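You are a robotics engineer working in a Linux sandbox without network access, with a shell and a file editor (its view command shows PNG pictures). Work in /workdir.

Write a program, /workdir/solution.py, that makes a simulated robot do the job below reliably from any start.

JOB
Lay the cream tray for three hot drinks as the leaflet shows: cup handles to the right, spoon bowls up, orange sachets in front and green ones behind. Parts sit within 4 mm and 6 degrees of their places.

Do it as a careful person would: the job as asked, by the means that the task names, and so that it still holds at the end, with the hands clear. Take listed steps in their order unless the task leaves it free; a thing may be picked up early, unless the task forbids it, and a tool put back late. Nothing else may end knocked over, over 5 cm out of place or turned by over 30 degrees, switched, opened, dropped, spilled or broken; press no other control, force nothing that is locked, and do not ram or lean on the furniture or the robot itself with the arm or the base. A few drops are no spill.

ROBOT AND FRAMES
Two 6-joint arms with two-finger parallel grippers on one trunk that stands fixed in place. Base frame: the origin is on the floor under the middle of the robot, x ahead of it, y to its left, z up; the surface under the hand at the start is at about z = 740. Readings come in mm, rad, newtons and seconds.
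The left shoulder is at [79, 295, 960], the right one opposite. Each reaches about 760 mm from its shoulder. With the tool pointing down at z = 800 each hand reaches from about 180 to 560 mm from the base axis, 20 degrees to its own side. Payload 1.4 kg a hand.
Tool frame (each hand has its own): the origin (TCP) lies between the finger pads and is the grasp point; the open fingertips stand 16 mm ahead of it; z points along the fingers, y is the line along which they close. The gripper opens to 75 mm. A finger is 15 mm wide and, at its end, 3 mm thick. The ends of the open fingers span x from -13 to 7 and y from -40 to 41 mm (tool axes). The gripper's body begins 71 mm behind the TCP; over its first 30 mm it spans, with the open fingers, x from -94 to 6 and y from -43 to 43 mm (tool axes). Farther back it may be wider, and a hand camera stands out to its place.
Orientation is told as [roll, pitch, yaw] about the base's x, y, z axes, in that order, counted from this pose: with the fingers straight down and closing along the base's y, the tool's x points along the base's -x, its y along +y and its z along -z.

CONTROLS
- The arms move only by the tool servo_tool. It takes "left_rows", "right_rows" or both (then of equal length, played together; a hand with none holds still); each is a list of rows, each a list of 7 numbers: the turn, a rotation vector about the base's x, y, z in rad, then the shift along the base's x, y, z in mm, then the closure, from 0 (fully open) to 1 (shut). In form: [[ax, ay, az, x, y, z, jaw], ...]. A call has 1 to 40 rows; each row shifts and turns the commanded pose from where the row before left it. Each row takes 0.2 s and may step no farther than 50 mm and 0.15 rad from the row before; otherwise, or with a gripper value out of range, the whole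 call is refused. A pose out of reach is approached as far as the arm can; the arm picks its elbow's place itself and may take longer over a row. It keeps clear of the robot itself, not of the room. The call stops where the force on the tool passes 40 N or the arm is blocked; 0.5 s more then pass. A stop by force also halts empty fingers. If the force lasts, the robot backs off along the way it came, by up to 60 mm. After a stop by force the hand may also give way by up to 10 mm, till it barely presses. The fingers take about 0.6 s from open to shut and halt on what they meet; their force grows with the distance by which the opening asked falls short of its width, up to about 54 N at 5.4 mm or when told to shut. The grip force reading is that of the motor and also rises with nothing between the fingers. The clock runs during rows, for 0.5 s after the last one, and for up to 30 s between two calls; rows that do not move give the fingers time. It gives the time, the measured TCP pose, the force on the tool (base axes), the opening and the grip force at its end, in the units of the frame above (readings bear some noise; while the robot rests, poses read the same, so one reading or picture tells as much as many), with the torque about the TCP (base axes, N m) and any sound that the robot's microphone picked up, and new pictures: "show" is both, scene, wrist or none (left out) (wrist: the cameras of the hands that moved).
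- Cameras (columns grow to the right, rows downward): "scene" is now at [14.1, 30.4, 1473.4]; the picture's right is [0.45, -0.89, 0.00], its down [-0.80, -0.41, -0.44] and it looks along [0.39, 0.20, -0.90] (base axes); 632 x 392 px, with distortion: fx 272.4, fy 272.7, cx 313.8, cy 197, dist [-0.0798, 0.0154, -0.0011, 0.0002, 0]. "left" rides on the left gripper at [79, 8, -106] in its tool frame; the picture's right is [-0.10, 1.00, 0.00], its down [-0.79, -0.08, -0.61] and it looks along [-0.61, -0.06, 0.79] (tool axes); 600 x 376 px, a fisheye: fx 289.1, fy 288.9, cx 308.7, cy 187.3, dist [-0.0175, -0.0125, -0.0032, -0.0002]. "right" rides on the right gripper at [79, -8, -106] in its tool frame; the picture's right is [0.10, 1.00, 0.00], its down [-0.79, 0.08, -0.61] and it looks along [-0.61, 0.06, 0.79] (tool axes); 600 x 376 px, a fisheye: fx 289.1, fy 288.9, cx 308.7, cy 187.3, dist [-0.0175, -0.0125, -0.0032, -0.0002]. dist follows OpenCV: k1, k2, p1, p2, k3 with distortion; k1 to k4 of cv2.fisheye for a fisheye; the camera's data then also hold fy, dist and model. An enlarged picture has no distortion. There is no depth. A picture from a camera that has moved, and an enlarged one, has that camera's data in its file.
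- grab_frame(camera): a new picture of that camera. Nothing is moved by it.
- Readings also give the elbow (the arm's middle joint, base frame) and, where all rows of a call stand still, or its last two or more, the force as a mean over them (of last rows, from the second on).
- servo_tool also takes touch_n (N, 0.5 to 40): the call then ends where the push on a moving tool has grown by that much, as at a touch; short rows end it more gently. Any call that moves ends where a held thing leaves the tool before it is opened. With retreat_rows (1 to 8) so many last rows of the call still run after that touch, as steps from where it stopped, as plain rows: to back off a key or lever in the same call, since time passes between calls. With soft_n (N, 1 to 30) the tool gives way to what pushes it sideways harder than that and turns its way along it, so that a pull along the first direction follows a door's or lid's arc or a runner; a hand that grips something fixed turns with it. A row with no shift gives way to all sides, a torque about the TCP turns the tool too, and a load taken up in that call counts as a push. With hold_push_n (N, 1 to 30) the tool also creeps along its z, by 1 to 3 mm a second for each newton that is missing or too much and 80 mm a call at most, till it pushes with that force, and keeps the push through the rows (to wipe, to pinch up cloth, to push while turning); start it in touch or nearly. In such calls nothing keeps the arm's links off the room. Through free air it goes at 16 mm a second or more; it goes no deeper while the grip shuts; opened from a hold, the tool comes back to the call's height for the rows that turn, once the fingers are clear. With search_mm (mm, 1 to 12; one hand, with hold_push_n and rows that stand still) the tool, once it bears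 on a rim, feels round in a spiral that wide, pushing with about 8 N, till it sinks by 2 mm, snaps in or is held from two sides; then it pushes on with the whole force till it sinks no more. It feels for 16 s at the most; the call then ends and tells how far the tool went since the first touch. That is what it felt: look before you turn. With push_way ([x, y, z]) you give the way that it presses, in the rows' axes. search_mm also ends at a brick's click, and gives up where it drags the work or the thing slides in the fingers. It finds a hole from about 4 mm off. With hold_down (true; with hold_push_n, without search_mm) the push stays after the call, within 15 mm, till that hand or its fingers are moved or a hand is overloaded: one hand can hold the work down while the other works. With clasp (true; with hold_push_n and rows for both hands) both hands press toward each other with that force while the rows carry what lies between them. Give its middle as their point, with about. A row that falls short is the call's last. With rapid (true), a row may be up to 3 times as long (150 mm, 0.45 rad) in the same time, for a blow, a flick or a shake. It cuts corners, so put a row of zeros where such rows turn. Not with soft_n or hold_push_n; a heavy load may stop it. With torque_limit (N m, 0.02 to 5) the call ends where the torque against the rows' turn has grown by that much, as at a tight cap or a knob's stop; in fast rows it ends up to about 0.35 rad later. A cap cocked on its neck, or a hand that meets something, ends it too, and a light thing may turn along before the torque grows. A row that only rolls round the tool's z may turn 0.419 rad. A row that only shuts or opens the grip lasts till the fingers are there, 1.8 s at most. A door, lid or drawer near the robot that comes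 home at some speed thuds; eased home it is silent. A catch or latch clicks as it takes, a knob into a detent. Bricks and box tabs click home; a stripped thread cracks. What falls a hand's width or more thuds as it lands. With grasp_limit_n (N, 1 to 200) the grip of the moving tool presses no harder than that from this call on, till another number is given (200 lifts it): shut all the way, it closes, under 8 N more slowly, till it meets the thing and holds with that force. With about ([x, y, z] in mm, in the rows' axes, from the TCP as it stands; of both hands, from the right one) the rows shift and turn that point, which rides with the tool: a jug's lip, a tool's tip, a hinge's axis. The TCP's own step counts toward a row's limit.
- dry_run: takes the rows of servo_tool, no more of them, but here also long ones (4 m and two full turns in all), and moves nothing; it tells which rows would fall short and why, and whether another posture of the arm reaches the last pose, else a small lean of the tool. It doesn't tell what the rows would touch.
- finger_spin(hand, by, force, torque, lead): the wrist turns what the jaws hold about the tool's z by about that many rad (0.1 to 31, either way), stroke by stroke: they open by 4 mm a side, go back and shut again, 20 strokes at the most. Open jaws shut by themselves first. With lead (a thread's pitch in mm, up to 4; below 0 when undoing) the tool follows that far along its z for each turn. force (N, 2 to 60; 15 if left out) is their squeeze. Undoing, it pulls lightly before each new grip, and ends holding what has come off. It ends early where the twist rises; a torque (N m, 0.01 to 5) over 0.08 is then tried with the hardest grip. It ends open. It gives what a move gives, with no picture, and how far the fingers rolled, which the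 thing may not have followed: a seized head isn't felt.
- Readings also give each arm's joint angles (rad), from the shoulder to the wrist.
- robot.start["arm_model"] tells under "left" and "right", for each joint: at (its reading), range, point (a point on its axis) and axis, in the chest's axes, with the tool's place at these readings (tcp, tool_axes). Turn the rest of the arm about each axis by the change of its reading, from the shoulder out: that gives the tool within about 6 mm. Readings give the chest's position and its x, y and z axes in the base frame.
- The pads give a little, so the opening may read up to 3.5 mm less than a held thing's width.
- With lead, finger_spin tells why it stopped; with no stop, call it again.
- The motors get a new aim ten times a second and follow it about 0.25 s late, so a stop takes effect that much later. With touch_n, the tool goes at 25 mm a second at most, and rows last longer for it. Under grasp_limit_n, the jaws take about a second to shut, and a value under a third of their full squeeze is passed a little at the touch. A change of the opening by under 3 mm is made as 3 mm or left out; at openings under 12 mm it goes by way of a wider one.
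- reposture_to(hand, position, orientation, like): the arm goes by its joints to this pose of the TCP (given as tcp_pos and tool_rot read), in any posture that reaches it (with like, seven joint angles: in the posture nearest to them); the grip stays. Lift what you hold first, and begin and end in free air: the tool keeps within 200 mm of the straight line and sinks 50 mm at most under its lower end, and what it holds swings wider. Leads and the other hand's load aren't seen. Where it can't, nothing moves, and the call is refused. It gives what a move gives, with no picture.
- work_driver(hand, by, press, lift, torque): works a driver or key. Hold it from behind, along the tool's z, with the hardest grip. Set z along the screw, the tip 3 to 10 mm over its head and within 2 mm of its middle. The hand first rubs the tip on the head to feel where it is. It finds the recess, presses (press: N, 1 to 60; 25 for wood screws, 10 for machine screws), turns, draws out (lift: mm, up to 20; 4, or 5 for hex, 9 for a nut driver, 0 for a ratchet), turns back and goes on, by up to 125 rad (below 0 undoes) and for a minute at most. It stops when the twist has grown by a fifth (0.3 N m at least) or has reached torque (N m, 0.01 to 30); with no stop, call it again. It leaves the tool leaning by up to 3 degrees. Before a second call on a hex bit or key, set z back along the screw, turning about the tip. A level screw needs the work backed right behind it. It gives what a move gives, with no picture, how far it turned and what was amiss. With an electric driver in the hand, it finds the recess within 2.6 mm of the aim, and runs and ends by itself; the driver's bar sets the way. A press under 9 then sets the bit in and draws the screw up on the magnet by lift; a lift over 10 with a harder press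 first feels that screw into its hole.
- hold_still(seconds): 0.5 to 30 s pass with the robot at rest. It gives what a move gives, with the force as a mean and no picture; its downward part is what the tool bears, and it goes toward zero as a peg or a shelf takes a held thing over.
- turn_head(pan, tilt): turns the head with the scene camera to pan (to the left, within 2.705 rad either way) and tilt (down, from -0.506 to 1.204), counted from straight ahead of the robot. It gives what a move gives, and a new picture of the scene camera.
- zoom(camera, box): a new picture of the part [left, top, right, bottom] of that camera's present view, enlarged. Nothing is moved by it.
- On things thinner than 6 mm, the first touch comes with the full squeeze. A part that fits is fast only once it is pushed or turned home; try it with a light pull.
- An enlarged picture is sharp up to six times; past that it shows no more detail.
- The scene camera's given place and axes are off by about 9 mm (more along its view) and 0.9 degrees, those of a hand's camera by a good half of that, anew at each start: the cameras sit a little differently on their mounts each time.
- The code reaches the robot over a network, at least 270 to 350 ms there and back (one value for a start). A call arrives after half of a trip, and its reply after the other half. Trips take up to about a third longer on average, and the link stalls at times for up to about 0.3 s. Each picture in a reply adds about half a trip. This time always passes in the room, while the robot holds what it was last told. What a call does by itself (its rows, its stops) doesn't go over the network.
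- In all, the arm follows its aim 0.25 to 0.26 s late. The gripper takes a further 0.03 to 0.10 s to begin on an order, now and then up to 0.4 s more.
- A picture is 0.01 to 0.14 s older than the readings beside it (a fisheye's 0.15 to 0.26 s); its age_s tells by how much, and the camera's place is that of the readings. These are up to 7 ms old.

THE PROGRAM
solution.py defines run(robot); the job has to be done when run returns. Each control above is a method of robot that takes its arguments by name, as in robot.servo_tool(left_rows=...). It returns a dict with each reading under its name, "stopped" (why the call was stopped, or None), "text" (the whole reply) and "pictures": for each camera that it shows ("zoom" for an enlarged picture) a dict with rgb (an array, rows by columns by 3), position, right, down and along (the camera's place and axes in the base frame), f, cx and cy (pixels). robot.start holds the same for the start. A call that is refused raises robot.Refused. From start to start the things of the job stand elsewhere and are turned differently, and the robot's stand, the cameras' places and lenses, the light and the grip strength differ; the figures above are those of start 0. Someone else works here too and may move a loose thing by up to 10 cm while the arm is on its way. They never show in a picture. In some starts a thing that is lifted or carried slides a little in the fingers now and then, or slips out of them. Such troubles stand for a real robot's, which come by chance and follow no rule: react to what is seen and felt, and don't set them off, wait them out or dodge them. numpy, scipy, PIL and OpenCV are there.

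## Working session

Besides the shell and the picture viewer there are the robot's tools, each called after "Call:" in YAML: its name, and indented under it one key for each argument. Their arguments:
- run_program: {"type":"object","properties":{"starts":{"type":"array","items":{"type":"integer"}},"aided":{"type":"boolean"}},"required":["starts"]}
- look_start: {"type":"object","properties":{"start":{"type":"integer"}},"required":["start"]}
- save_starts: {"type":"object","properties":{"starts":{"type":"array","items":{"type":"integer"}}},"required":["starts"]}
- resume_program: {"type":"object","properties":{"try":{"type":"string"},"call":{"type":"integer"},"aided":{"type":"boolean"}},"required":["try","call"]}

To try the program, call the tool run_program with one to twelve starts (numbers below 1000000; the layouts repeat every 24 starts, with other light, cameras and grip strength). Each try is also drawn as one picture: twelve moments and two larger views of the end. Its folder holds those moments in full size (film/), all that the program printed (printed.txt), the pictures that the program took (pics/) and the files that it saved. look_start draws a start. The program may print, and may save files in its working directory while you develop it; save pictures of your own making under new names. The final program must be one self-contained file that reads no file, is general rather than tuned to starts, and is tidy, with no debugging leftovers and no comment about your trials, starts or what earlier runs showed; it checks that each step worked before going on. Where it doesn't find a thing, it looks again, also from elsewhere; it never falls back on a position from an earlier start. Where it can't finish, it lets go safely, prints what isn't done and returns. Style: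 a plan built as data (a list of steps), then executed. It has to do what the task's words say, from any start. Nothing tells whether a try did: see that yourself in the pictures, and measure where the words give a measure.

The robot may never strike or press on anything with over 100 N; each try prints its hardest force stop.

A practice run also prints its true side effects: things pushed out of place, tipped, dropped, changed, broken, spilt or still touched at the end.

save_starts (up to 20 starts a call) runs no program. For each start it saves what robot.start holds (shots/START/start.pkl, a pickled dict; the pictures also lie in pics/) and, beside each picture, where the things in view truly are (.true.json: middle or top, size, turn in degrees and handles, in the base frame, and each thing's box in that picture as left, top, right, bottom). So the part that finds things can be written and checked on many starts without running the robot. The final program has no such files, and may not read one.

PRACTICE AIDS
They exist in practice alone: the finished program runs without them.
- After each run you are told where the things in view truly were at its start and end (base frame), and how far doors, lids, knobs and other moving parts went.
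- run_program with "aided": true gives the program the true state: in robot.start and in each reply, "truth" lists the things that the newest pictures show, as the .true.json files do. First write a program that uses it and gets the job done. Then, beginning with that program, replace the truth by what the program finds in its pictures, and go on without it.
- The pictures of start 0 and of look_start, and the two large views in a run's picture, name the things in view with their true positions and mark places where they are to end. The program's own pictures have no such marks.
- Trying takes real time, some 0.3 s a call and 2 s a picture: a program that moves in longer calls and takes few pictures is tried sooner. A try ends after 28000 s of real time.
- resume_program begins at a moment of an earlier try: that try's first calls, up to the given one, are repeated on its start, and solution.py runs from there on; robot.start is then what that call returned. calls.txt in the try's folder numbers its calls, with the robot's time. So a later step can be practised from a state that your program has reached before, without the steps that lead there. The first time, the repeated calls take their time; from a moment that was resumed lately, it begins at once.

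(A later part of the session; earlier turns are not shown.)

```bash
cd /workdir; cat src/g_skills.py
```

```text
# ------------------------------------------------------------------ taking and leaving things

VIEWPOINTS = (((0, 0), 0, 0), ((0, 0), 10, -60), ((0, -40), 0, 60), ((0, 60), 25, 30), ((20, -60), 25, -20), ((0, 0), 35, 60))
LOOKOUTS = list(product((300, 520), (-380, -130, 160, 420, 680)))


class Hands:
    """The skills. Each checks its own outcome and raises Trouble if that is not as planned."""

    def __init__(self, world):
        self.world, self.planner = world, Planner(world)

    def travel(self, arm, q, margin=ROOMY):
        arm.swing(self.planner.way(arm, q, margin))

    def park(self, arm):
        """Take an empty hand out of the head camera's way."""
        if not arm.parked and not arm.held:
            self.travel(arm, PARKED[arm.name])

    def view_from_above(self, arm, point, lean, roll, margin=ROOMY):
        """Take the hand to where its camera sees the point, and return the picture; None if there is no such place."""
        heading = np.arctan2(point[1] - 300 * arm.side, point[0] - 60) / DEG
        tool = turn(Z, heading) @ turn(Y, -lean) @ turn(Z, roll) @ DOWN
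        camera = tool @ arm.mount
        sight = camera[:3, :3] @ [0, -np.sin(15 * DEG), np.cos(15 * DEG)]
        tools = np.array([pose(point - distance * sight - camera[:3, 3] + up * Z) @ tool
                          for distance in (300, 340, 380) for up in (0, 40)])
        tools = tools[np.isfinite(strain(arm.angles(tools))) & (self.planner.gauge(arm, ROOMY + 25)(tools) >= ROOMY)]
        if len(tools):
            self.travel(arm, arm.angles(tools[0]), margin)
            return self.world.hand_view(arm)
        return None

    def calibrate(self, arm):
        """Look at the tray from several postures, to learn where the hand truly is."""
        looks = 0
        for (x, y), lean, roll in VIEWPOINTS:
            point = apply(self.world.tray.pose, (x, y + 45 * (arm.side - 1), 0))
            view = self.view_from_above(arm, point, lean, roll, ROOMY + 25 * (looks < 2))
            if view and self.world.look_at_fingers(view) and not self.world.look(arm, view=view):
                self.world.balance(view)
                looks += 1
        self.park(arm)
        if looks < 2:
            raise Trouble(f"the {arm.name} hand does not see the tray")

    def look_about(self, thing):
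        """Look for a lost thing with the hands' cameras, nearest to where it was first."""
        for spot in sorted(LOOKOUTS, key=lambda spot: norm(spot - thing.last[:2, 3])):
            arm = self.world.arms[int(spot[1] < 0)]
            if thing.lost and not arm.held:
                self.park(self.world.other(arm))
                view = self.view_from_above(arm, np.array([*spot, MAT]), 5, 0, ROOMY + 25)
                if view:
                    self.world.search(thing, [view], np.add(spot, [[-150, -190], [150, 190]]))
        for arm in self.world.arms:
            self.park(arm)

    def watch(self, arm, things=(), near=None, both=False, strict=True):
        """Look with the hand's camera, or with the head's too; what stands near a point helps to place the hand."""
        world = self.world
        near = things[0].middle if near is None else near
        others = [t for t in world.things if t not in (*things, arm.held, world.tray) and t.shape is not LEAFLET]
        helpers = sorted((t for t in others if norm(t.middle - near) < 170), key=lambda t: norm(t.middle - near))[:5]
        missed = world.look(arm, things, helpers, [world.zoom(near, 165)] if both else [])
        if missed and strict:
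            raise Trouble(f"the {missed[0].name} is not where it should be")

    def approach(self, arm, thing, grasp, style=0, both=False):
        """Bring the open fingers round the thing, looking on the way."""
        shape = thing.shape

        def target(distance):
            return backed_off(shape, lifted(shape, thing.pose @ grasp, thing.pose[:3, 3], 0, style), distance, style)
        things = [thing, *([thing.support] if thing.support not in (None, self.world.tray) else [])]
        arm.open_to(shape.gap)
        self.travel(arm, arm.angles(target(shape.depth + HOVER)))
        self.watch(arm, things, both=True)
        arm.step(target(shape.depth + 14))
        self.watch(arm, things, both=both)
        note("  approach", arm.miss(target(shape.depth + 14)))
        arm.creep(target, shape.depth + 14, shape.depth + 3, 6)
        arm.settle(target(shape.depth + 3), within=1.5)
        arm.creep(target, shape.depth + 3, 0, 7)
        self.watch(arm, things)
        arm.settle(target(0), within=0.9)
        note("  at", arm.miss(target(0)), arm.force)

    def take(self, arm, thing, grasp):
        """Shut the fingers; they turn and centre the thing between them."""
        arm.squeeze(thing.shape.squeeze)
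        note("  width", arm.width)
        if not max(thing.shape.width - 4.5, 0.4) < arm.width < thing.shape.width + 4:
            raise Trouble(f"the {arm.name} hand did not get the {thing.name}")
        slip = difference(inverse(arm.tool) @ thing.pose @ grasp, np.eye(4)) * SLIDING
        thing.put(thing.pose, thing.shape.play)
        arm.held, arm.held_width = thing, arm.width
        arm.grip = arm.first_grip = nudged(np.eye(4), slip) @ inverse(grasp)
        arm.update()

    def pick(self, arm, thing, grasp):
        costs = self.planner.taking(arm, thing, grasp[None])[..., 0]
        style, chosen = np.unravel_index(costs.argmin(), costs.shape)
        shape, twist, lift = thing.shape, turn(Z, thing.shape.twists[chosen]), thing.lift
        self.approach(arm, thing, twist @ grasp, style)
        thing.pose = lifted(shape, thing.pose @ twist, thing.pose[:3, 3], 0, style)
        self.take(arm, thing, grasp)
        foot = thing.pose[:3, 3]
        start, clear = leaned(arm.tool, foot, -shape.leans[style][1][0]), min(lift, 55 if shape.slim else 40)
        for low, high, stride in ((0, clear, 10), (clear, lift, 26))[:1 + (clear < lift)]:
            arm.creep(lambda height: lifted(shape, start, foot, height, style), low, high, stride, arm.grip[:3, 3])
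        self.watch(arm, near=thing.middle)

    def hand_over(self, giver, place):
        """Pass the held thing to the other hand, which is returned."""
        thing, taker = giver.held, self.world.other(giver)
        onward = self.planner.leaving(taker, thing, place, thing.shape.grasps).min((0, 1))
        cost, chosen, meeting = self.planner.meeting(giver, inverse(giver.grip), taker, thing, onward)
        note("  meeting", cost)
        if not np.isfinite(cost):
            raise Trouble(f"the hands cannot pass the {thing.name}")
        grasp = thing.shape.grasps[chosen]
        self.travel(giver, giver.angles(meeting @ inverse(giver.grip)))
        self.watch(giver, near=thing.middle, both=True)
        thing.put(thing.pose, (2, 2, 2, 1, 1, 1))
        giver.held = None
        try:
            self.approach(taker, thing, grasp, both=True)
            self.take(taker, thing, grasp)
        finally:
            giver.held = thing
        self.release(giver)
        self.watch(taker, near=thing.middle, both=True)
        with suppress(NoWay):       # if the taker is in the way, the giver waits where it is
            self.park(giver)
        return taker

    def put(self, arm, place, anyhow=False):
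        """Set the held thing down at the place; `anyhow`, also if it cannot be seen or does not go in."""
        thing, foot = arm.held, arm.grip[:3, 3]
        costs = self.planner.leaving(arm, thing, place, inverse(arm.grip)[None])[..., 0]
        note("  put cost", costs.min(), costs.min(1))
        if not np.isfinite(costs.min()):
            raise Trouble(f"the {thing.name} cannot be put down with this grip")
        style, chosen = np.unravel_index(costs.argmin(), costs.shape)
        high, low, edge = place.rim + 16, place.rim + 7, place.rim + 2.5

        def target(height):
            seat = place.poses()[chosen]
            return lifted(thing.shape, seat @ inverse(arm.grip), seat[:3, 3], height, style)

        def miss(height):
            return arm.miss(target(height), arm.grip[:3, 3])

        def watch(height, things=(), both=True):
            self.watch(arm, things, thing.middle, both, not anyhow)
            note("  lower", height, miss(height), arm.force, place)

        def line_up():
            arm.step(target(high + 4))
            arm.step(target(high))
            arm.creep(target, high, low, 5, foot)
            watch(low)
            if norm(miss(low)[3:]) > 2.0:
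                arm.step(target(low))
            arm.creep(target, low, edge, 3, foot)
            arm.settle(target(edge), foot)
            note("  at rim", miss(edge))

        def descend():
            marks = np.linspace(edge, 2.5, int(place.rim / 6) + 2)
            for upper, lower in zip(marks, marks[1:]):
                arm.creep(target, upper, lower, 6, foot, (0.4, 0.4, 0.3))
                if miss(lower)[2] < (-4 if arm.force[2] > 5 else -12):
                    return
            if place.rim > 20:
                arm.settle(target(2.5), foot)
            arm.creep(target, 2.5, -2.0, 6, foot, (0.4, 0.4, 0))
        self.travel(arm, arm.angles(target(place.lift)))
        watch(place.lift, [place.support] * (place.support is not self.world.tray))
        for last in (False, False, True):
            line_up()
            descend()
            watch(0, both=False)
            down = -miss(0)[2] < max(2.2, place.rim / 3)
            true = norm(miss(0)[:2]) < 2.2 and (thing.shape.flat or place.error(thing)[1] < 3.2)
            if down and (true or last) or anyhow and last:
                break
            arm.creep(target, -miss(0)[2], high, 12, foot)
        else:
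            raise Trouble(f"the {thing.name} does not go down into its place")
        self.release(arm, style)
        place.receive(thing)
        self.watch(arm, [thing], both=True)
        place.seat(thing)
        note("placed", place, thing)

    def let_down(self, arm):
        """The last resort: lower the held thing until it bears on something, and let it go."""
        thing = arm.held
        height = apply(thing.pose, thing.shape.skin)[:, 2].min() - TABLE
        with suppress(Trouble):
            arm.follow([shift(z=-height) @ arm.command], 5, touch_n=12)
        if arm.held:
            self.release(arm)

    def release(self, arm, style=0):
        """Open the fingers and back them off: straight, if the arm reaches."""
        shape, start = arm.held.shape, raised(arm.tool, arm.held.shape.rise)
        arm.held = None
        arm.open_to(shape.gap, shape.rise)
        straight = [distance for distance in shape.depth + np.arange(4, HOVER + 1, 4)
                    if strain(arm.angles(backed_off(shape, start, distance))) < 5]
        arm.creep(lambda distance: backed_off(shape, start, distance, 0 if straight else style), 0,
                  max(straight, default=shape.depth + HOVER), 9)
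        note("  released", max(straight, default=0) - shape.depth)

    def withdraw(self, arm, shape):
        """Get the hand, with what it holds, out of a tight spot."""
        arm.play_rows([])
        if arm.parked:
            return
        if not arm.held and arm.width < shape.gap - 2:
            arm.open_to(shape.gap)
        start, distances, options = arm.tool, np.arange(0, 111, 5.0), []

        def target(distance, style):
            if arm.held:
                return lifted(shape, start, apply(start, arm.grip[:3, 3]), distance, style)
            return backed_off(shape, start, distance, style)
        for style in range(len(shape.leans[:2])):
            tools = np.array([target(distance, style) for distance in distances])
            gaps = self.planner.gauge(arm)(tools)
            usable = np.isfinite(strain(arm.angles(tools))) & (gaps > min(gaps[0], 0) - 6 - 20 * bool(arm.held))
            merits = np.minimum(gaps, 15) - np.abs(distances - 50) / 20 - style
            options += [(merits[i], distances[i], style) for i in range(len(distances)) if usable[1:i + 1].all()]
        _, distance, style = max(options)
        arm.creep(lambda d: target(d, style), 0, distance, 10, gain=(0.3, 0.3, 0))
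```

```bash
cd /workdir; cat src/h_run.py
```

```text
# ------------------------------------------------------------------ the job

@dataclass(eq=False)
class Step:
    """Bring a thing of this name to a pose in the frame of its support."""
    name: str
    support: str
    pose: np.ndarray
    rim: float
    lift: float = 35.0
    period: float = 0.0


def make_plan():
    def on_tray(xy):
        return shift(*xy, TRAY.FLOOR)
    slots, drinks = slot_places(*TRAY.RACK), ("blue", "green", "red")
    rows = ("orange", "orange", "purple", "purple", "green", "green")
    return [*(Step(rows[i] + " sachet", "tray", on_tray(slots[i]), 33.4, 92, 360) for i in (5, 3, 1, 4, 2, 0)),
            Step("holder", "tray", on_tray(TRAY.HOLDER_RING), 6.2, period=120),
            *(Step("spoon", "holder", tube @ shift(z=HOLDER.FLOOR), HOLDER.TUBE_TOP - HOLDER.FLOOR, HOLDER.wall, 360) for tube in HOLDER.TUBES),
            *(Step(colour + " jar", "tray", on_tray(ring), 6.1) for colour, ring in TRAY.JAR_RINGS.items()),
            *(Step(colour + " lid", colour + " jar", shift(z=JAR.HEIGHT - LID.SEAT), LID.SEAT) for colour in TRAY.JAR_RINGS),
            *(Step(colour + " saucer", "tray", on_tray(TRAY.SAUCER_RINGS[colour]), 2.1) for colour in drinks),
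            *(Step(colour + " cup", colour + " saucer", upright(0, 0, SAUCER.WELL, -90), 2.7, 40, 360) for colour in drinks[::-1])]


INVENTORY = [("box", FULL_BOX, WHITE), ("stand", STAND, ANY),
             *((f"{colour} {kind}", shape, COLOURS[colour]) for kind, shape in (("cup", CUP), ("saucer", SAUCER))
               for colour in ("red", "green", "blue")),
             ("holder", HOLDER, BLACK),
             *((f"{colour} {kind}", shape, COLOURS[colour]) for kind, shape in (("jar", JAR), ("lid", LID))
               for colour in ("yellow", "white"))]


FINE, ALLOWED = (3.0, 4.5), (3.8, 5.7)        # mm and degrees: what is aimed at, and what will do in the end
MOST_MOVES = 9


class Job:
    """Works through a plan, always at the first step that the table does not show to be done."""

    def __init__(self, robot, plan):
        self.plan, self.arms = plan, [Arm(robot, "left"), Arm(robot, "right")]
        self.world = World(robot, self.arms)
        self.hands, self.moves, self.placings = Hands(self.world), Counter(), Counter()
        self.measured = []      # the things that have been measured since the last move
        self.troubles = (Trouble, robot.Refused, ValueError)

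    def named(self, name):
        return [thing for thing in self.world.things if thing.name == name and not thing.lost]

    def survey(self):
        """Find everything with the head's camera, calibrate the hands, and look with them for what is still missing."""
        world = self.world
        for arm in self.arms:
            arm.swing([PARKED[arm.name]])
        world.find_tray()
        views = world.overview()
        for entry in INVENTORY:
            world.search(world.expect(*entry), views)
            self.unpack()
        world.search(world.expect("leaflet", LEAFLET, ANY), [world.zoom(apply(world.tray.pose, [250, 0, 110]), 400)],
                     world.tray.pose[:2, 3] + [[120, -100], [300, 100]])
        for arm in self.arms:
            self.hands.calibrate(arm)

    def unpack(self):
        """Add the sachets and the spoons once the box and the stand are found."""
        for box in self.named("box"):
            if box.shape is FULL_BOX:
                self.world.find_sachets(box)
        for stand in self.named("stand"):
            if not any(thing.shape is SPOON for thing in self.world.things):
                self.world.find_spoons(stand)

    def review(self):
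        """Check that everything is where it is believed to be, and look for whatever is not."""
        world, views = self.world, self.world.overview()
        things = sorted((thing for thing in world.things if thing.shape is not LEAFLET), key=lambda thing: thing.level)
        for thing in things:
            if thing.lost or thing in [arm.held for arm in self.arms]:
                continue
            agreement = world.agreement(views, thing)
            if agreement < BORNE_OUT:
                agreement = world.agreement([world.close_up(thing)], thing)
            if agreement < BORNE_OUT:
                note("MOVED", thing.name, agreement)
                before = thing.local, thing.covariance, thing.support
                thing.lose()
                if not self.find(thing, views, max(BORNE_OUT, agreement + 0.2)) and agreement > 0.35:
                    thing.local, thing.covariance, thing.support = before
        for thing in things:
            if thing.lost and not thing.support and not self.find(thing, views):
                self.hands.look_about(thing)
        self.unpack()

    def find(self, thing, views, least=BORNE_OUT):
        world, spot = self.world, thing.last[:2, 3]
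        places = [place for place in self.nests(thing) if norm(place.poses()[0][:2, 3] - spot) < 80]
        near = np.clip(spot + [[-140], [140]], *WORK_AREA)
        found = (world.search_at(thing, places, least + 0.08) or world.search(thing, views, near, least)
                 or world.search(thing, views, WORK_AREA, least))
        note("FOUND", thing.name, found, thing.pose[:3, 3], tilt_of(thing.pose), thing.last[:3, 3])
        return found

    def place(self, step):
        """The step's place, turned as the tray is; None if its support is not known."""
        for support in self.named(step.support):
            twist, period = yaw_of(self.world.tray.pose) - yaw_of(support.pose), support.shape.period
            rest = wrap(twist, period) if period else 0.0
            return Place(support, turn(Z, twist - rest) @ step.pose @ turn(Z, rest / 2), step.rim, step.lift, step.period)
        return None

    def nests(self, thing):
        """The free places in which a thing of this shape can stand."""
        tray, kind = self.world.tray, thing.name.split()[-1]
        places = [self.place(step) for step in self.plan if step.name.endswith(kind)]
        if thing.shape is SACHET:
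            places += [Place(box, shift(x, y, BOX.FLOOR), 33.8, SACHET.lift, 360)
                       for box in self.named("box") for x, y in slot_places(0, 0)]
        elif thing.shape is SPOON:
            places = [replace(place, period=30) for place in places if place]
            places += [Place(stand, shift(x, 0, STAND.FLOOR), 41.5, SPOON.lift, 30)
                       for stand in self.named("stand") for x in STAND.HOLES]
        elif thing.shape is CUP:
            places = [replace(place, period=45) for place in places if place]
        elif thing.shape.tips:
            places += [Place(tray, shift(*ring, TRAY.FLOOR), 2.1) for ring in TRAY.SAUCER_RINGS.values()]
        others = [other for other in self.world.things if other.shape.tips and other is not thing]
        return [place for place in places if place and all(
            other is place.support or norm(other.pose[:3, 3] - place.poses()[0][:3, 3]) > 15 for other in others)]

    def occupant(self, step):
        place = self.place(step)
        return next((thing for thing in self.named(step.name) if place and place.holds(thing)), None)

    def is_done(self, step, tolerance=None):
        thing = self.occupant(step)
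        if thing is None:
            return False
        worth_refining = self.placings[step] < 2 and len(self.world.load(thing)) == 1
        return np.all(np.less(self.place(step).error(thing), tolerance or (FINE if worth_refining else ALLOWED)))

    def next_step(self):
        """The first step that is not done; one that is only not exact is passed over when it has had its moves."""
        for step in self.plan:
            thing = self.occupant(step)
            if self.is_done(step) or thing and self.moves[step] >= MOST_MOVES:
                continue
            if thing and thing not in self.measured:
                self.measure(thing)
            if not self.is_done(step):
                return step
        return None

    def measure(self, thing):
        """Measure a thing that has been placed, along with a loose thing that carries it."""
        thing = thing.support if thing.support and thing.support.shape.tips else thing
        self.world.measure(thing)
        self.measured += self.world.load(thing)

    def next_move(self, step):
        place, taken = self.place(step), [self.occupant(other) for other in self.plan]
        things = [self.occupant(step)] if self.occupant(step) else [t for t in self.named(step.name) if t not in taken]
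        if not place or not things:
            raise Trouble(f"the {step.name if place else step.support} cannot be found")
        moves = []
        for thing in things:
            stations = [nest for nest in self.nests(thing) if not nest.holds(thing)]
            if thing.shape is SPOON:
                stations = [replace(place, period=30)]
            moves.append(self.hands.planner.route(thing, place, stations))
        move = min(moves)
        if not np.isfinite(move.cost):
            raise Trouble(f"there is no way to bring the {step.name} to its place")
        note("route", move.thing.name, round(move.cost, 1), move.arm.name, move.goal is place, move.passed)
        move.final = move.goal is place
        return move

    def carry_out(self, step):
        hands, move = self.hands, self.next_move(step)
        thing, self.measured = move.thing, []
        origin = next((nest for nest in self.nests(thing) if nest.holds(thing)), None) or Place(
            self.world.tray, inverse(self.world.tray.pose) @ thing.pose, 0.0, thing.lift, 15)
        try:
            hands.pick(move.arm, thing, move.grasp)
            arm = hands.hand_over(move.arm, move.goal) if move.passed else move.arm
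            hands.put(arm, move.goal)
            self.placings[step] += move.final
            for arm in self.arms:
                hands.park(arm)
            self.measure(thing)
            if move.final and not self.is_done(step):
                hands.planner.shun(move)
        except self.troubles as trouble:
            note("TROUBLE", trouble)
            hands.planner.shun(move)
            self.recover(thing, move.goal, origin)

    def attempt(self, action, *arguments):
        """Whether the action runs without trouble."""
        try:
            action(*arguments)
        except self.troubles as trouble:
            note("TROUBLE again", trouble)
            return False
        return True

    def get_clear(self, shape):
        """Draw both hands back and park the empty ones. Returns the arm that still holds something, if one does."""
        for _ in range(3):
            for arm in sorted(self.arms, key=lambda arm: bool(arm.held)):
                self.attempt(self.hands.withdraw, arm, shape)
            if all([self.attempt(self.hands.park, arm) for arm in self.arms]):
                break
        return next((arm for arm in self.arms if arm.held), None)

    def recover(self, thing, goal, origin):
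        """Get the hands clear. If one still holds the thing, look about, and put it at its goal or else anywhere safe."""
        arm = self.get_clear(thing.shape)
        if arm:
            self.attempt(self.review)
        for place, anyhow in ((goal, False), (origin, False), *((nest, True) for nest in [origin, *self.nests(thing)])):
            if arm and not place.support.lost:
                self.attempt(self.hands.put, arm, place, anyhow)
                arm = self.get_clear(thing.shape)
        if arm:
            self.attempt(self.hands.let_down, arm)
            self.get_clear(thing.shape)
        if thing.support:
            self.measure(thing)

    def work(self):
        self.survey()
        while True:
            self.review()
            step = self.next_step()
            if step is None:
                for thing in filter(None, map(self.occupant, self.plan)):
                    if thing not in self.measured:
                        self.measure(thing)
                step = self.next_step()
            if step is None or self.moves[step] >= MOST_MOVES:
                return
            self.moves[step] += 1
            note("=====", step.name, self.moves[step])
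            if not self.attempt(self.carry_out, step):
                self.moves[step] += MOST_MOVES // 3


def run(robot):
    job = Job(robot, make_plan())
    note("job", job)
    try:
        job.work()
    except job.troubles as trouble:
        note("TROUBLE final", trouble)
        print("Stopped:", trouble)
    for step in job.plan:
        if not (job.world.tray and job.is_done(step, (4.0, 6.0))):
            print("Not done:", step.name, "on the", step.support)
    note("end", job)
```

```bash
cd /workdir; cat src/a_geom.py src/b_arm.py
```

```text
from collections import Counter, defaultdict
from contextlib import suppress
from dataclasses import dataclass, replace
from heapq import heappop, heappush
from itertools import product

import cv2
import numpy as np
from scipy.linalg import block_diag
from scipy.ndimage import maximum_filter
from scipy.spatial.distance import cdist
from scipy.spatial.transform import Rotation

# ------------------------------------------------------------------ geometry
# Poses are 4 x 4 matrices, lengths are in mm.

X, Y, Z = np.eye(3)
DEG = np.pi / 180


def unit(v):
    v = np.asarray(v, float)
    return v / np.maximum(np.linalg.norm(v, axis=-1, keepdims=True), 1e-9)


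def pose(position=(0, 0, 0), rotation=None):
    T = np.zeros(np.shape(position)[:-1] + (4, 4)) + np.eye(4)
    T[..., :3, 3] = position
    if rotation is not None:
        T[..., :3, :3] = rotation
    return T


def rotvec_matrix(v):
    return cv2.Rodrigues(np.asarray(v, float))[0]


def rotvec(R):
    return Rotation.from_matrix(R[:3, :3]).as_rotvec()


def shift(x=0.0, y=0.0, z=0.0):
    return pose((x, y, z))


def turn(axis, degrees):
    return pose(rotation=rotvec_matrix(axis * degrees * DEG))


def inverse(T):
    return pose(-T[:3, :3].T @ T[:3, 3], T[:3, :3].T)


def apply(T, points):
    points = np.asarray(points, float)
    return points @ np.swapaxes(T[..., :3, :3], -1, -2) + (T[..., None, :3, 3] if points.ndim > 1 else T[..., :3, 3])


def nudged(T, delta):
    """T shifted by delta[:3] (mm) and turned about its own origin by delta[3:] (degrees), in outer axes."""
    return pose(T[:3, 3] + delta[:3], rotvec_matrix(np.asarray(delta[3:]) * DEG) @ T[:3, :3])


def difference(A, B):
    """The delta for which nudged(B, delta) is A."""
    return np.r_[A[:3, 3] - B[:3, 3], rotvec(A[:3, :3] @ B[:3, :3].T) / DEG]


def yaw_of(T):
    return np.arctan2(T[1, 0] - T[0, 1], T[0, 0] + T[1, 1]) / DEG


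def tilt_of(T):
    return np.arccos(np.clip(T[2, 2], -1, 1)) / DEG


def wrap(degrees, period=360.0):
    return (degrees + period / 2) % period - period / 2


def upright(x, y, z, yaw=0.0):
    return shift(x, y, z) @ turn(Z, yaw)


def norm(v):
    return float(np.linalg.norm(v))

def note(*words):
    pass

def record(*things):
    pass


# ------------------------------------------------------------------ arm kinematics

DOWN = pose(rotation=np.diag([-1.0, 1.0, -1.0]))
# The joints' ranges for commands, and the narrower ones for plans.
# The elbow is kept bent: near its straight pose, friction reads as a large force.
RANGES = np.array([[-2.5, 2.5], [-1.5, 2.04], [0.48, 3.03], [-1.525, 1.525], [0.2, 2.94], [-2.045, 2.045]])
LIMITS = RANGES + np.outer([0.1, 0.05, 0.08, 0.025, 0.1, 0.035], [1, -1])
UPPER_ARM, FOREARM, FOREARM_BEND, WRIST_LINK = 264.0, np.hypot(60, 245), np.arctan2(60, 245), 74.0
WRIST_IN_TOOL = np.array([-44.0, 0.0, -166.3])

LINK_MASSES = ((1, (80, 0, 1090), 1.2), (2, (50, 0, 1350), 1.0), (3, (0, 0, 1520), 0.45), (4, (20, -10, 1543), 0.4),
               (5, (25, -80, 1543), 0.7))
ARM_SPHERES = {0: [(70, 0, 930, 55)],
               1: [(80, 0, z, 48) for z in range(970, 1230, 42)],
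               2: [(70, 0, 1240, 52), (25, 0, 1280, 45)] + [(20, 0, z, 40) for z in range(1315, 1480, 38)],
               3: [(-5, 0, 1505, 36), (-35, 0, 1543, 38)],
               4: [(20, 0, 1543, 38)]}


def hand_spheres(width, side):
    """Spheres (x, y, z, radius) that fill the gripper and its camera, in the tool frame."""
    balls = []
    for z, back, thickness in ((14, -6, 3), (9, -10, 4), (3, -15, 5.2), (-4, -21, 6.2), (-12, -29, 7.6), (-21, -37, 11),
                               (-31, -46, 15), (-42, -62, 20), (-56, -92, 23.5)):
        r = thickness / 2
        for x in np.linspace(back + r, 6.3 - r, int(np.ceil((6.3 - back) / max(5, thickness))) + (z < -25)):
            balls += [(x, s * (width / 2 + r), z, r) for s in (1, -1)]
    balls += [(x, y, -76, 15) for x in np.linspace(-82, -7, 5) for y in np.linspace(-29, 29, 4)]
    balls += [(-44, 0, z, 31) for z in (-103, -130)] + [(-82, 0, -98, 16)]
    balls += [(x, 0, -119, 11) for x in range(-5, 70, 16)] + [(83, 8 * side, -119, 24)]
    return np.array(balls, float)


def moved_spheres(T, spheres):
    centres = apply(T, spheres[:, :3])
    return np.concatenate([centres, np.broadcast_to(spheres[:, 3:], centres[..., :1].shape)], -1)


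class Chain:
    """Forward and closed-form inverse kinematics of one arm; side is 1 for the left one, -1 for the right."""

    def __init__(self, side):
        self.side = side
        self.points = np.array([[60, 0, 919], [80, 0, 960], [80, 0, 1224], [20, 0, 1469], [20, 0, 1543],
                                [20, 0, 1543]]) + 300.0 * side * Y
        self.axes = np.array([-side * Z, Y, Y, Y, -side * X, Y])
        self.generators = [np.cross(np.eye(3), axis) for axis in self.axes]
        self.rest = pose((64, 133.7 * side, 1543), np.array([X, -side * Z, side * Y]))

    def links(self, q):
        """The motion of each link from its place at zero angles, for angles (..., 6)."""
        T, moves = np.eye(4), []
        for i, (point, K) in enumerate(zip(self.points, self.generators)):
            angle = np.asarray(q)[..., i, None, None]
            R = np.eye(3) + np.sin(angle) * K + (1 - np.cos(angle)) * (K @ K)
            T = T @ pose(point - R @ point, R)
            moves.append(T)
        return moves

    def tool(self, q):
        return self.links(q)[-1] @ self.rest

    def spheres(self, q):
        """Spheres (x, y, z, radius) that fill the arm up to the wrist."""
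        moves = self.links(q)
        return np.concatenate([moved_spheres(moves[link], np.array(balls, float) + [0, 300 * self.side, 0, 0])
                               for link, balls in ARM_SPHERES.items()], -2)

    def weight_torques(self, q):
        moves, torques = self.links(q), np.zeros(np.shape(q))
        for link, centre, mass in LINK_MASSES:
            at = apply(moves[link], np.multiply(centre, [1, self.side, 1]) + 300 * self.side * Y)
            for j in range(1, link + 1):
                lever, axis = (at - apply(moves[j], self.points[j])) / 1000, moves[j][..., :3, :3] @ self.axes[j]
                torques[..., j] += 9.81 * mass * (axis[..., 1] * lever[..., 0] - axis[..., 0] * lever[..., 1])
        return torques

    def joints(self, T):
        """Joint angles for tool poses (..., 4, 4); for one out of reach, those that come nearest."""
        R, s = T[..., :3, :3], self.side
        wrist = T[..., :3, 3] + R @ WRIST_IN_TOOL - [60, 300 * s, 960]
        heading = np.arctan2(wrist[..., 1], wrist[..., 0])
        out = np.stack([np.cos(heading), np.sin(heading), 0 * heading], -1)
        across = np.cross(Z, out)
        z = R[..., 2]
        z_out = (z * out).sum(-1)
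        pitch = np.arctan2(z_out, z[..., 2]) % (2 * np.pi)
        yaw = np.arctan2(np.hypot(z_out, z[..., 2]), -s * (z * across).sum(-1))
        r = (wrist * out).sum(-1) - 20 - WRIST_LINK * np.sin(pitch)
        h = wrist[..., 2] - WRIST_LINK * np.cos(pitch)
        span = np.hypot(r, h)
        cosine = (span ** 2 - UPPER_ARM ** 2 - FOREARM ** 2) / (2 * UPPER_ARM * FOREARM)
        bend = np.arccos(np.clip(cosine, -1, np.cos(RANGES[2, 0] - FOREARM_BEND)))
        shoulder = np.arctan2(r, h) - np.arctan2(FOREARM * np.sin(bend), UPPER_ARM + FOREARM * np.cos(bend))
        elbow = bend + FOREARM_BEND
        x0 = np.cos(pitch)[..., None] * out - np.sin(pitch)[..., None] * Z
        roll = -s * np.arctan2((R[..., 0] * np.cross(z, x0)).sum(-1), (R[..., 0] * x0).sum(-1))
        return np.stack([-s * heading, shoulder, elbow, pitch - shoulder - elbow, yaw, roll], -1)


# The readings come from the motors. What lies between them and the true hand is estimated from the hand camera:
# joint offsets, place of the arm's base, camera mount, sag under weight, backlash, and a rest that fades with motion.
OFFSET, BASE, MOUNT, SAG, BACKLASH, REST = (slice(6 * i, 6 * i + 6) for i in range(6))
ERROR_MEAN = np.r_[np.zeros(18), 0, 0.02, 0.09, 0.35, 0.3, 0, -.09, -.05, 0, -.05, -.11, -.12, np.zeros(6)]
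REST_SPREAD = np.array([0.7, 0.7, 0.6, 0.12, 0.12, 0.14])
ERROR_SPREAD = np.r_[1.0, 1.2, 1.2, 2.5, 2.0, 2.5, 12, 12, 5, 0.6, 0.7, 0.8, 5, 5, 5, 0.2, 0.15, 0.2,
                     1e-3, 0.05, 0.08, 0.25, 0.4, 0.1, np.full(6, 0.04), REST_SPREAD]
FULL_OPENING = 75.0
PARKED = {"left": np.array([-1.7, .25, 1.55, 1.34, 1.57, 0]), "right": np.array([-1.2, .25, 1.55, 1.34, 1.57, 0])}


class Trouble(Exception):
    """Something did not go as planned."""


class NoWay(Trouble):
    """An arm cannot get to where it should."""


class Arm:
    """One arm: its readings, the estimate of where its hand truly is, and its motions."""

    def __init__(self, robot, name):
        self.robot, self.name = robot, name
        self.side = 1 if name == "left" else -1
        self.chain = Chain(self.side)
        s = self.side
        self.drawn_mount = pose((79.5, 8 * s, -106), Rotation.from_matrix(
            np.array([[-.098 * s, .995, 0], [-.788, -.078 * s, -.611], [-.608, -.06 * s, .792]]).T).as_matrix())
        self.errors, self.covariance = ERROR_MEAN.copy(), np.diag(ERROR_SPREAD ** 2)
        self.q, self.play = None, np.zeros(6)
        self.held = self.held_width = self.grip = self.first_grip = None
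        self.read(robot.start)
        self.command = self.reading.copy()
        self.closure = float(np.clip(1 - self.width / FULL_OPENING, 0, 1))

    def read(self, reply):
        name = self.name
        rotation = Rotation.from_euler("xyz", reply[name + "_tool_rot"]).as_matrix()
        self.reading = pose(reply[name + "_tcp_pos"], rotation) @ DOWN
        self.width = float(reply[name + "_grip_width"])
        self.force = np.array(reply[name + "_wrist_force"], float)
        q = np.delete(np.array(reply[name + "_joint angles"], float), 2)
        if self.q is not None:
            self.play = np.clip(self.play + (q - self.q) / 0.004, -1, 1)
            keep = np.ones(len(self.errors))
            keep[REST] = np.exp(-norm(q - self.q) / 0.6)
            self.errors *= keep
            self.covariance *= np.outer(keep, keep)
            self.covariance[REST, REST] += np.diag((1 - keep[REST] ** 2) * REST_SPREAD ** 2)
        self.q = q
        self.update()

    def update(self):
        self.tool = self.true_pose(self.errors, self.chain.weight_torques(self.q))
        if self.held:
            self.held.pose = self.tool @ self.grip

    def base(self, errors):
        foot = shift(60, 300 * self.side, 960)
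        return nudged(foot, errors[BASE]) @ inverse(foot)

    def bending(self, errors, torques):
        return DEG * (errors[OFFSET] + errors[SAG] * torques + errors[BACKLASH] * self.play)

    def true_pose(self, errors, torques):
        T = self.base(errors) @ self.chain.tool(self.q + self.bending(errors, torques))
        return nudged(T @ inverse(self.chain.tool(self.q)) @ self.reading, errors[REST])

    def angles(self, T):
        """The angles that the motors read when the tool truly is at these poses."""
        q = self.chain.joints(inverse(self.base(self.errors)) @ T)
        return q - self.bending(self.errors, self.chain.weight_torques(q))

    def tool_at(self, q):
        return self.base(self.errors) @ self.chain.tool(q + self.bending(self.errors, self.chain.weight_torques(q)))

    @property
    def mount(self):
        return nudged(self.drawn_mount, self.errors[MOUNT])

    @property
    def parked(self):
        return norm(self.q - PARKED[self.name]) < 0.2

    def spheres(self, tool=None):
        """Spheres that fill the arm and the hand as they stand."""
        tool = self.tool if tool is None else tool
        return np.vstack([self.chain.spheres(self.chain.joints(tool)),
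                          moved_spheres(tool, hand_spheres(self.width, self.side))])

    def as_read(self, target):
        """The pose that the motors read when the tool truly is at the target."""
        return self.chain.tool(self.angles(nudged(target, -self.errors[REST])))

    def camera_belief(self):
        """The camera's estimated pose, and how it depends on the error parameters."""
        torques = self.chain.weight_torques(self.q)

        def camera(e):
            return self.true_pose(e, torques) @ nudged(self.drawn_mount, e[MOUNT])
        C = camera(self.errors)
        steps = 0.01 * np.eye(len(self.errors))
        return C, np.array([difference(camera(self.errors + d), C) / 0.01 for d in steps]).T

    def learn(self, jacobian, mean, covariance):
        """Take in what a fit found about a quantity that depends on the error parameters as the jacobian tells."""
        before = jacobian @ self.covariance @ jacobian.T
        gain = self.covariance @ jacobian.T @ np.linalg.inv(before)
        self.errors = self.errors + gain @ mean
        self.covariance = self.covariance - gain @ (before - covariance) @ gain.T
        self.update()

    def check_grip(self):
        """Fingers that have shut farther than the held thing allows have lost it."""
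        if self.held and self.closure == 1 and self.width < self.held_width - max(1.7, self.held_width / 6):
            thing, self.held = self.held, None
            thing.lose()
            self.command = self.reading.copy()
            raise Trouble(f"the {thing.name} slipped from the {self.name} hand")

    def play_rows(self, commands, rest=1, **options):
        """Lead the commanded pose through these poses, one row each."""
        commands = list(commands)
        commands += [commands[-1] if commands else self.command] * rest
        for first in range(0, len(commands), 40):
            rows = []
            for T in commands[first:first + 40]:
                d = difference(T, self.command)
                rows.append([float(v) for v in (*d[3:] * DEG, *d[:3], self.closure)])
                self.command = T
            reply = self.robot.servo_tool(**{self.name + "_rows": rows}, **options)
            self.read(reply)
            self.check_grip()
            short = [v for k, v in reply.items() if k.startswith(self.name + " hand") and isinstance(v, str)]
            if reply["stopped"] or short:
                self.command = self.reading.copy()
                raise Trouble(f"the {self.name} arm stopped: {reply['stopped'] or short[0]}")
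        return reply

    def follow(self, poses, pace, rest=1, **options):
        """Lead the commanded pose along these poses at up to pace mm a row, easing in and out."""
        postures = np.clip(self.chain.joints(np.array([self.command, *poses])), *RANGES.T)
        poses = [self.command, *self.chain.tool(postures[1:])]
        gaps = [difference(b, a) for a, b in zip(poses, poses[1:])]
        turns = np.abs(np.diff(postures, axis=0)).max(1)
        lengths = [max(norm(d[:3]), 6 * norm(d[3:]), 200 * a, 1e-6) for d, a in zip(gaps, turns)]
        marks, speeds = np.r_[0, np.cumsum(lengths)], np.zeros(0)
        while speeds.sum() * pace < marks[-1]:
            rising = np.arange(len(speeds) + 1) + 1
            speeds = np.minimum(1, np.minimum(rising, rising[::-1]) / 3)
        commands = []
        for s in np.cumsum(speeds) / speeds.sum() * marks[-1]:
            i = min(np.searchsorted(marks, s) - 1, len(gaps) - 1)
            commands.append(nudged(poses[i], gaps[i] * (s - marks[i]) / lengths[i]))
        self.play_rows(commands, rest, **options)

    def swing(self, postures, pace=36.0):
        """Go through these angles of the motors, all joints together."""
        postures = [self.chain.joints(self.command), *postures]
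        self.follow(self.chain.tool(np.vstack([np.linspace(a, b, 13)[1:] for a, b in zip(postures, postures[1:])])), pace)

    def miss(self, target, point=(0, 0, 0)):
        """What this point of the tool still lacks of its place when the tool is at the target."""
        return difference(target @ shift(*point), self.tool @ shift(*point))

    def step(self, target, pace=10.0):
        """The soft joints trail their command: move and turn it on by what the tool still lacks of the target."""
        self.follow([nudged(self.command, difference(self.as_read(target), self.as_read(self.tool)))], pace)

    def creep(self, target, start, end, stride, point=(0, 0, 0), gain=(0.6, 0.6, 0.6)):
        """Follow target(s) from start to end in short steps, each of which makes up for part of the point's miss.

        The turn is left alone: the wrist's joints stick and slip when they are told to make small moves.
        """
        marks = np.linspace(start, end, max(int(np.ceil(abs(end - start) / stride)), 1) + 1)
        for a, b in zip(marks, marks[1:]):
            move = difference(target(b), target(a)) + np.r_[gain * self.miss(target(a), point)[:3], 0, 0, 0]
            self.follow([nudged(self.command, move)], max(6.0, stride))

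    def settle(self, target, point=(0, 0, 0), within=0.7):
        for _ in range(4):
            if norm(self.miss(target, point)[:3] * [1, 1, 0.5]) > within:
                self.creep(lambda _: target, 0, 0, 1, point)

    def open_to(self, width, rise=0.0):
        self.closure = float(np.clip(1 - width / FULL_OPENING, 0, 1))
        if abs(self.width - width) > 2:
            self.play_rows([self.command, shift(z=rise) @ self.command], 1)

    def squeeze(self, newtons):
        self.closure = 1.0
        self.play_rows([], 5, grasp_limit_n=newtons)
```

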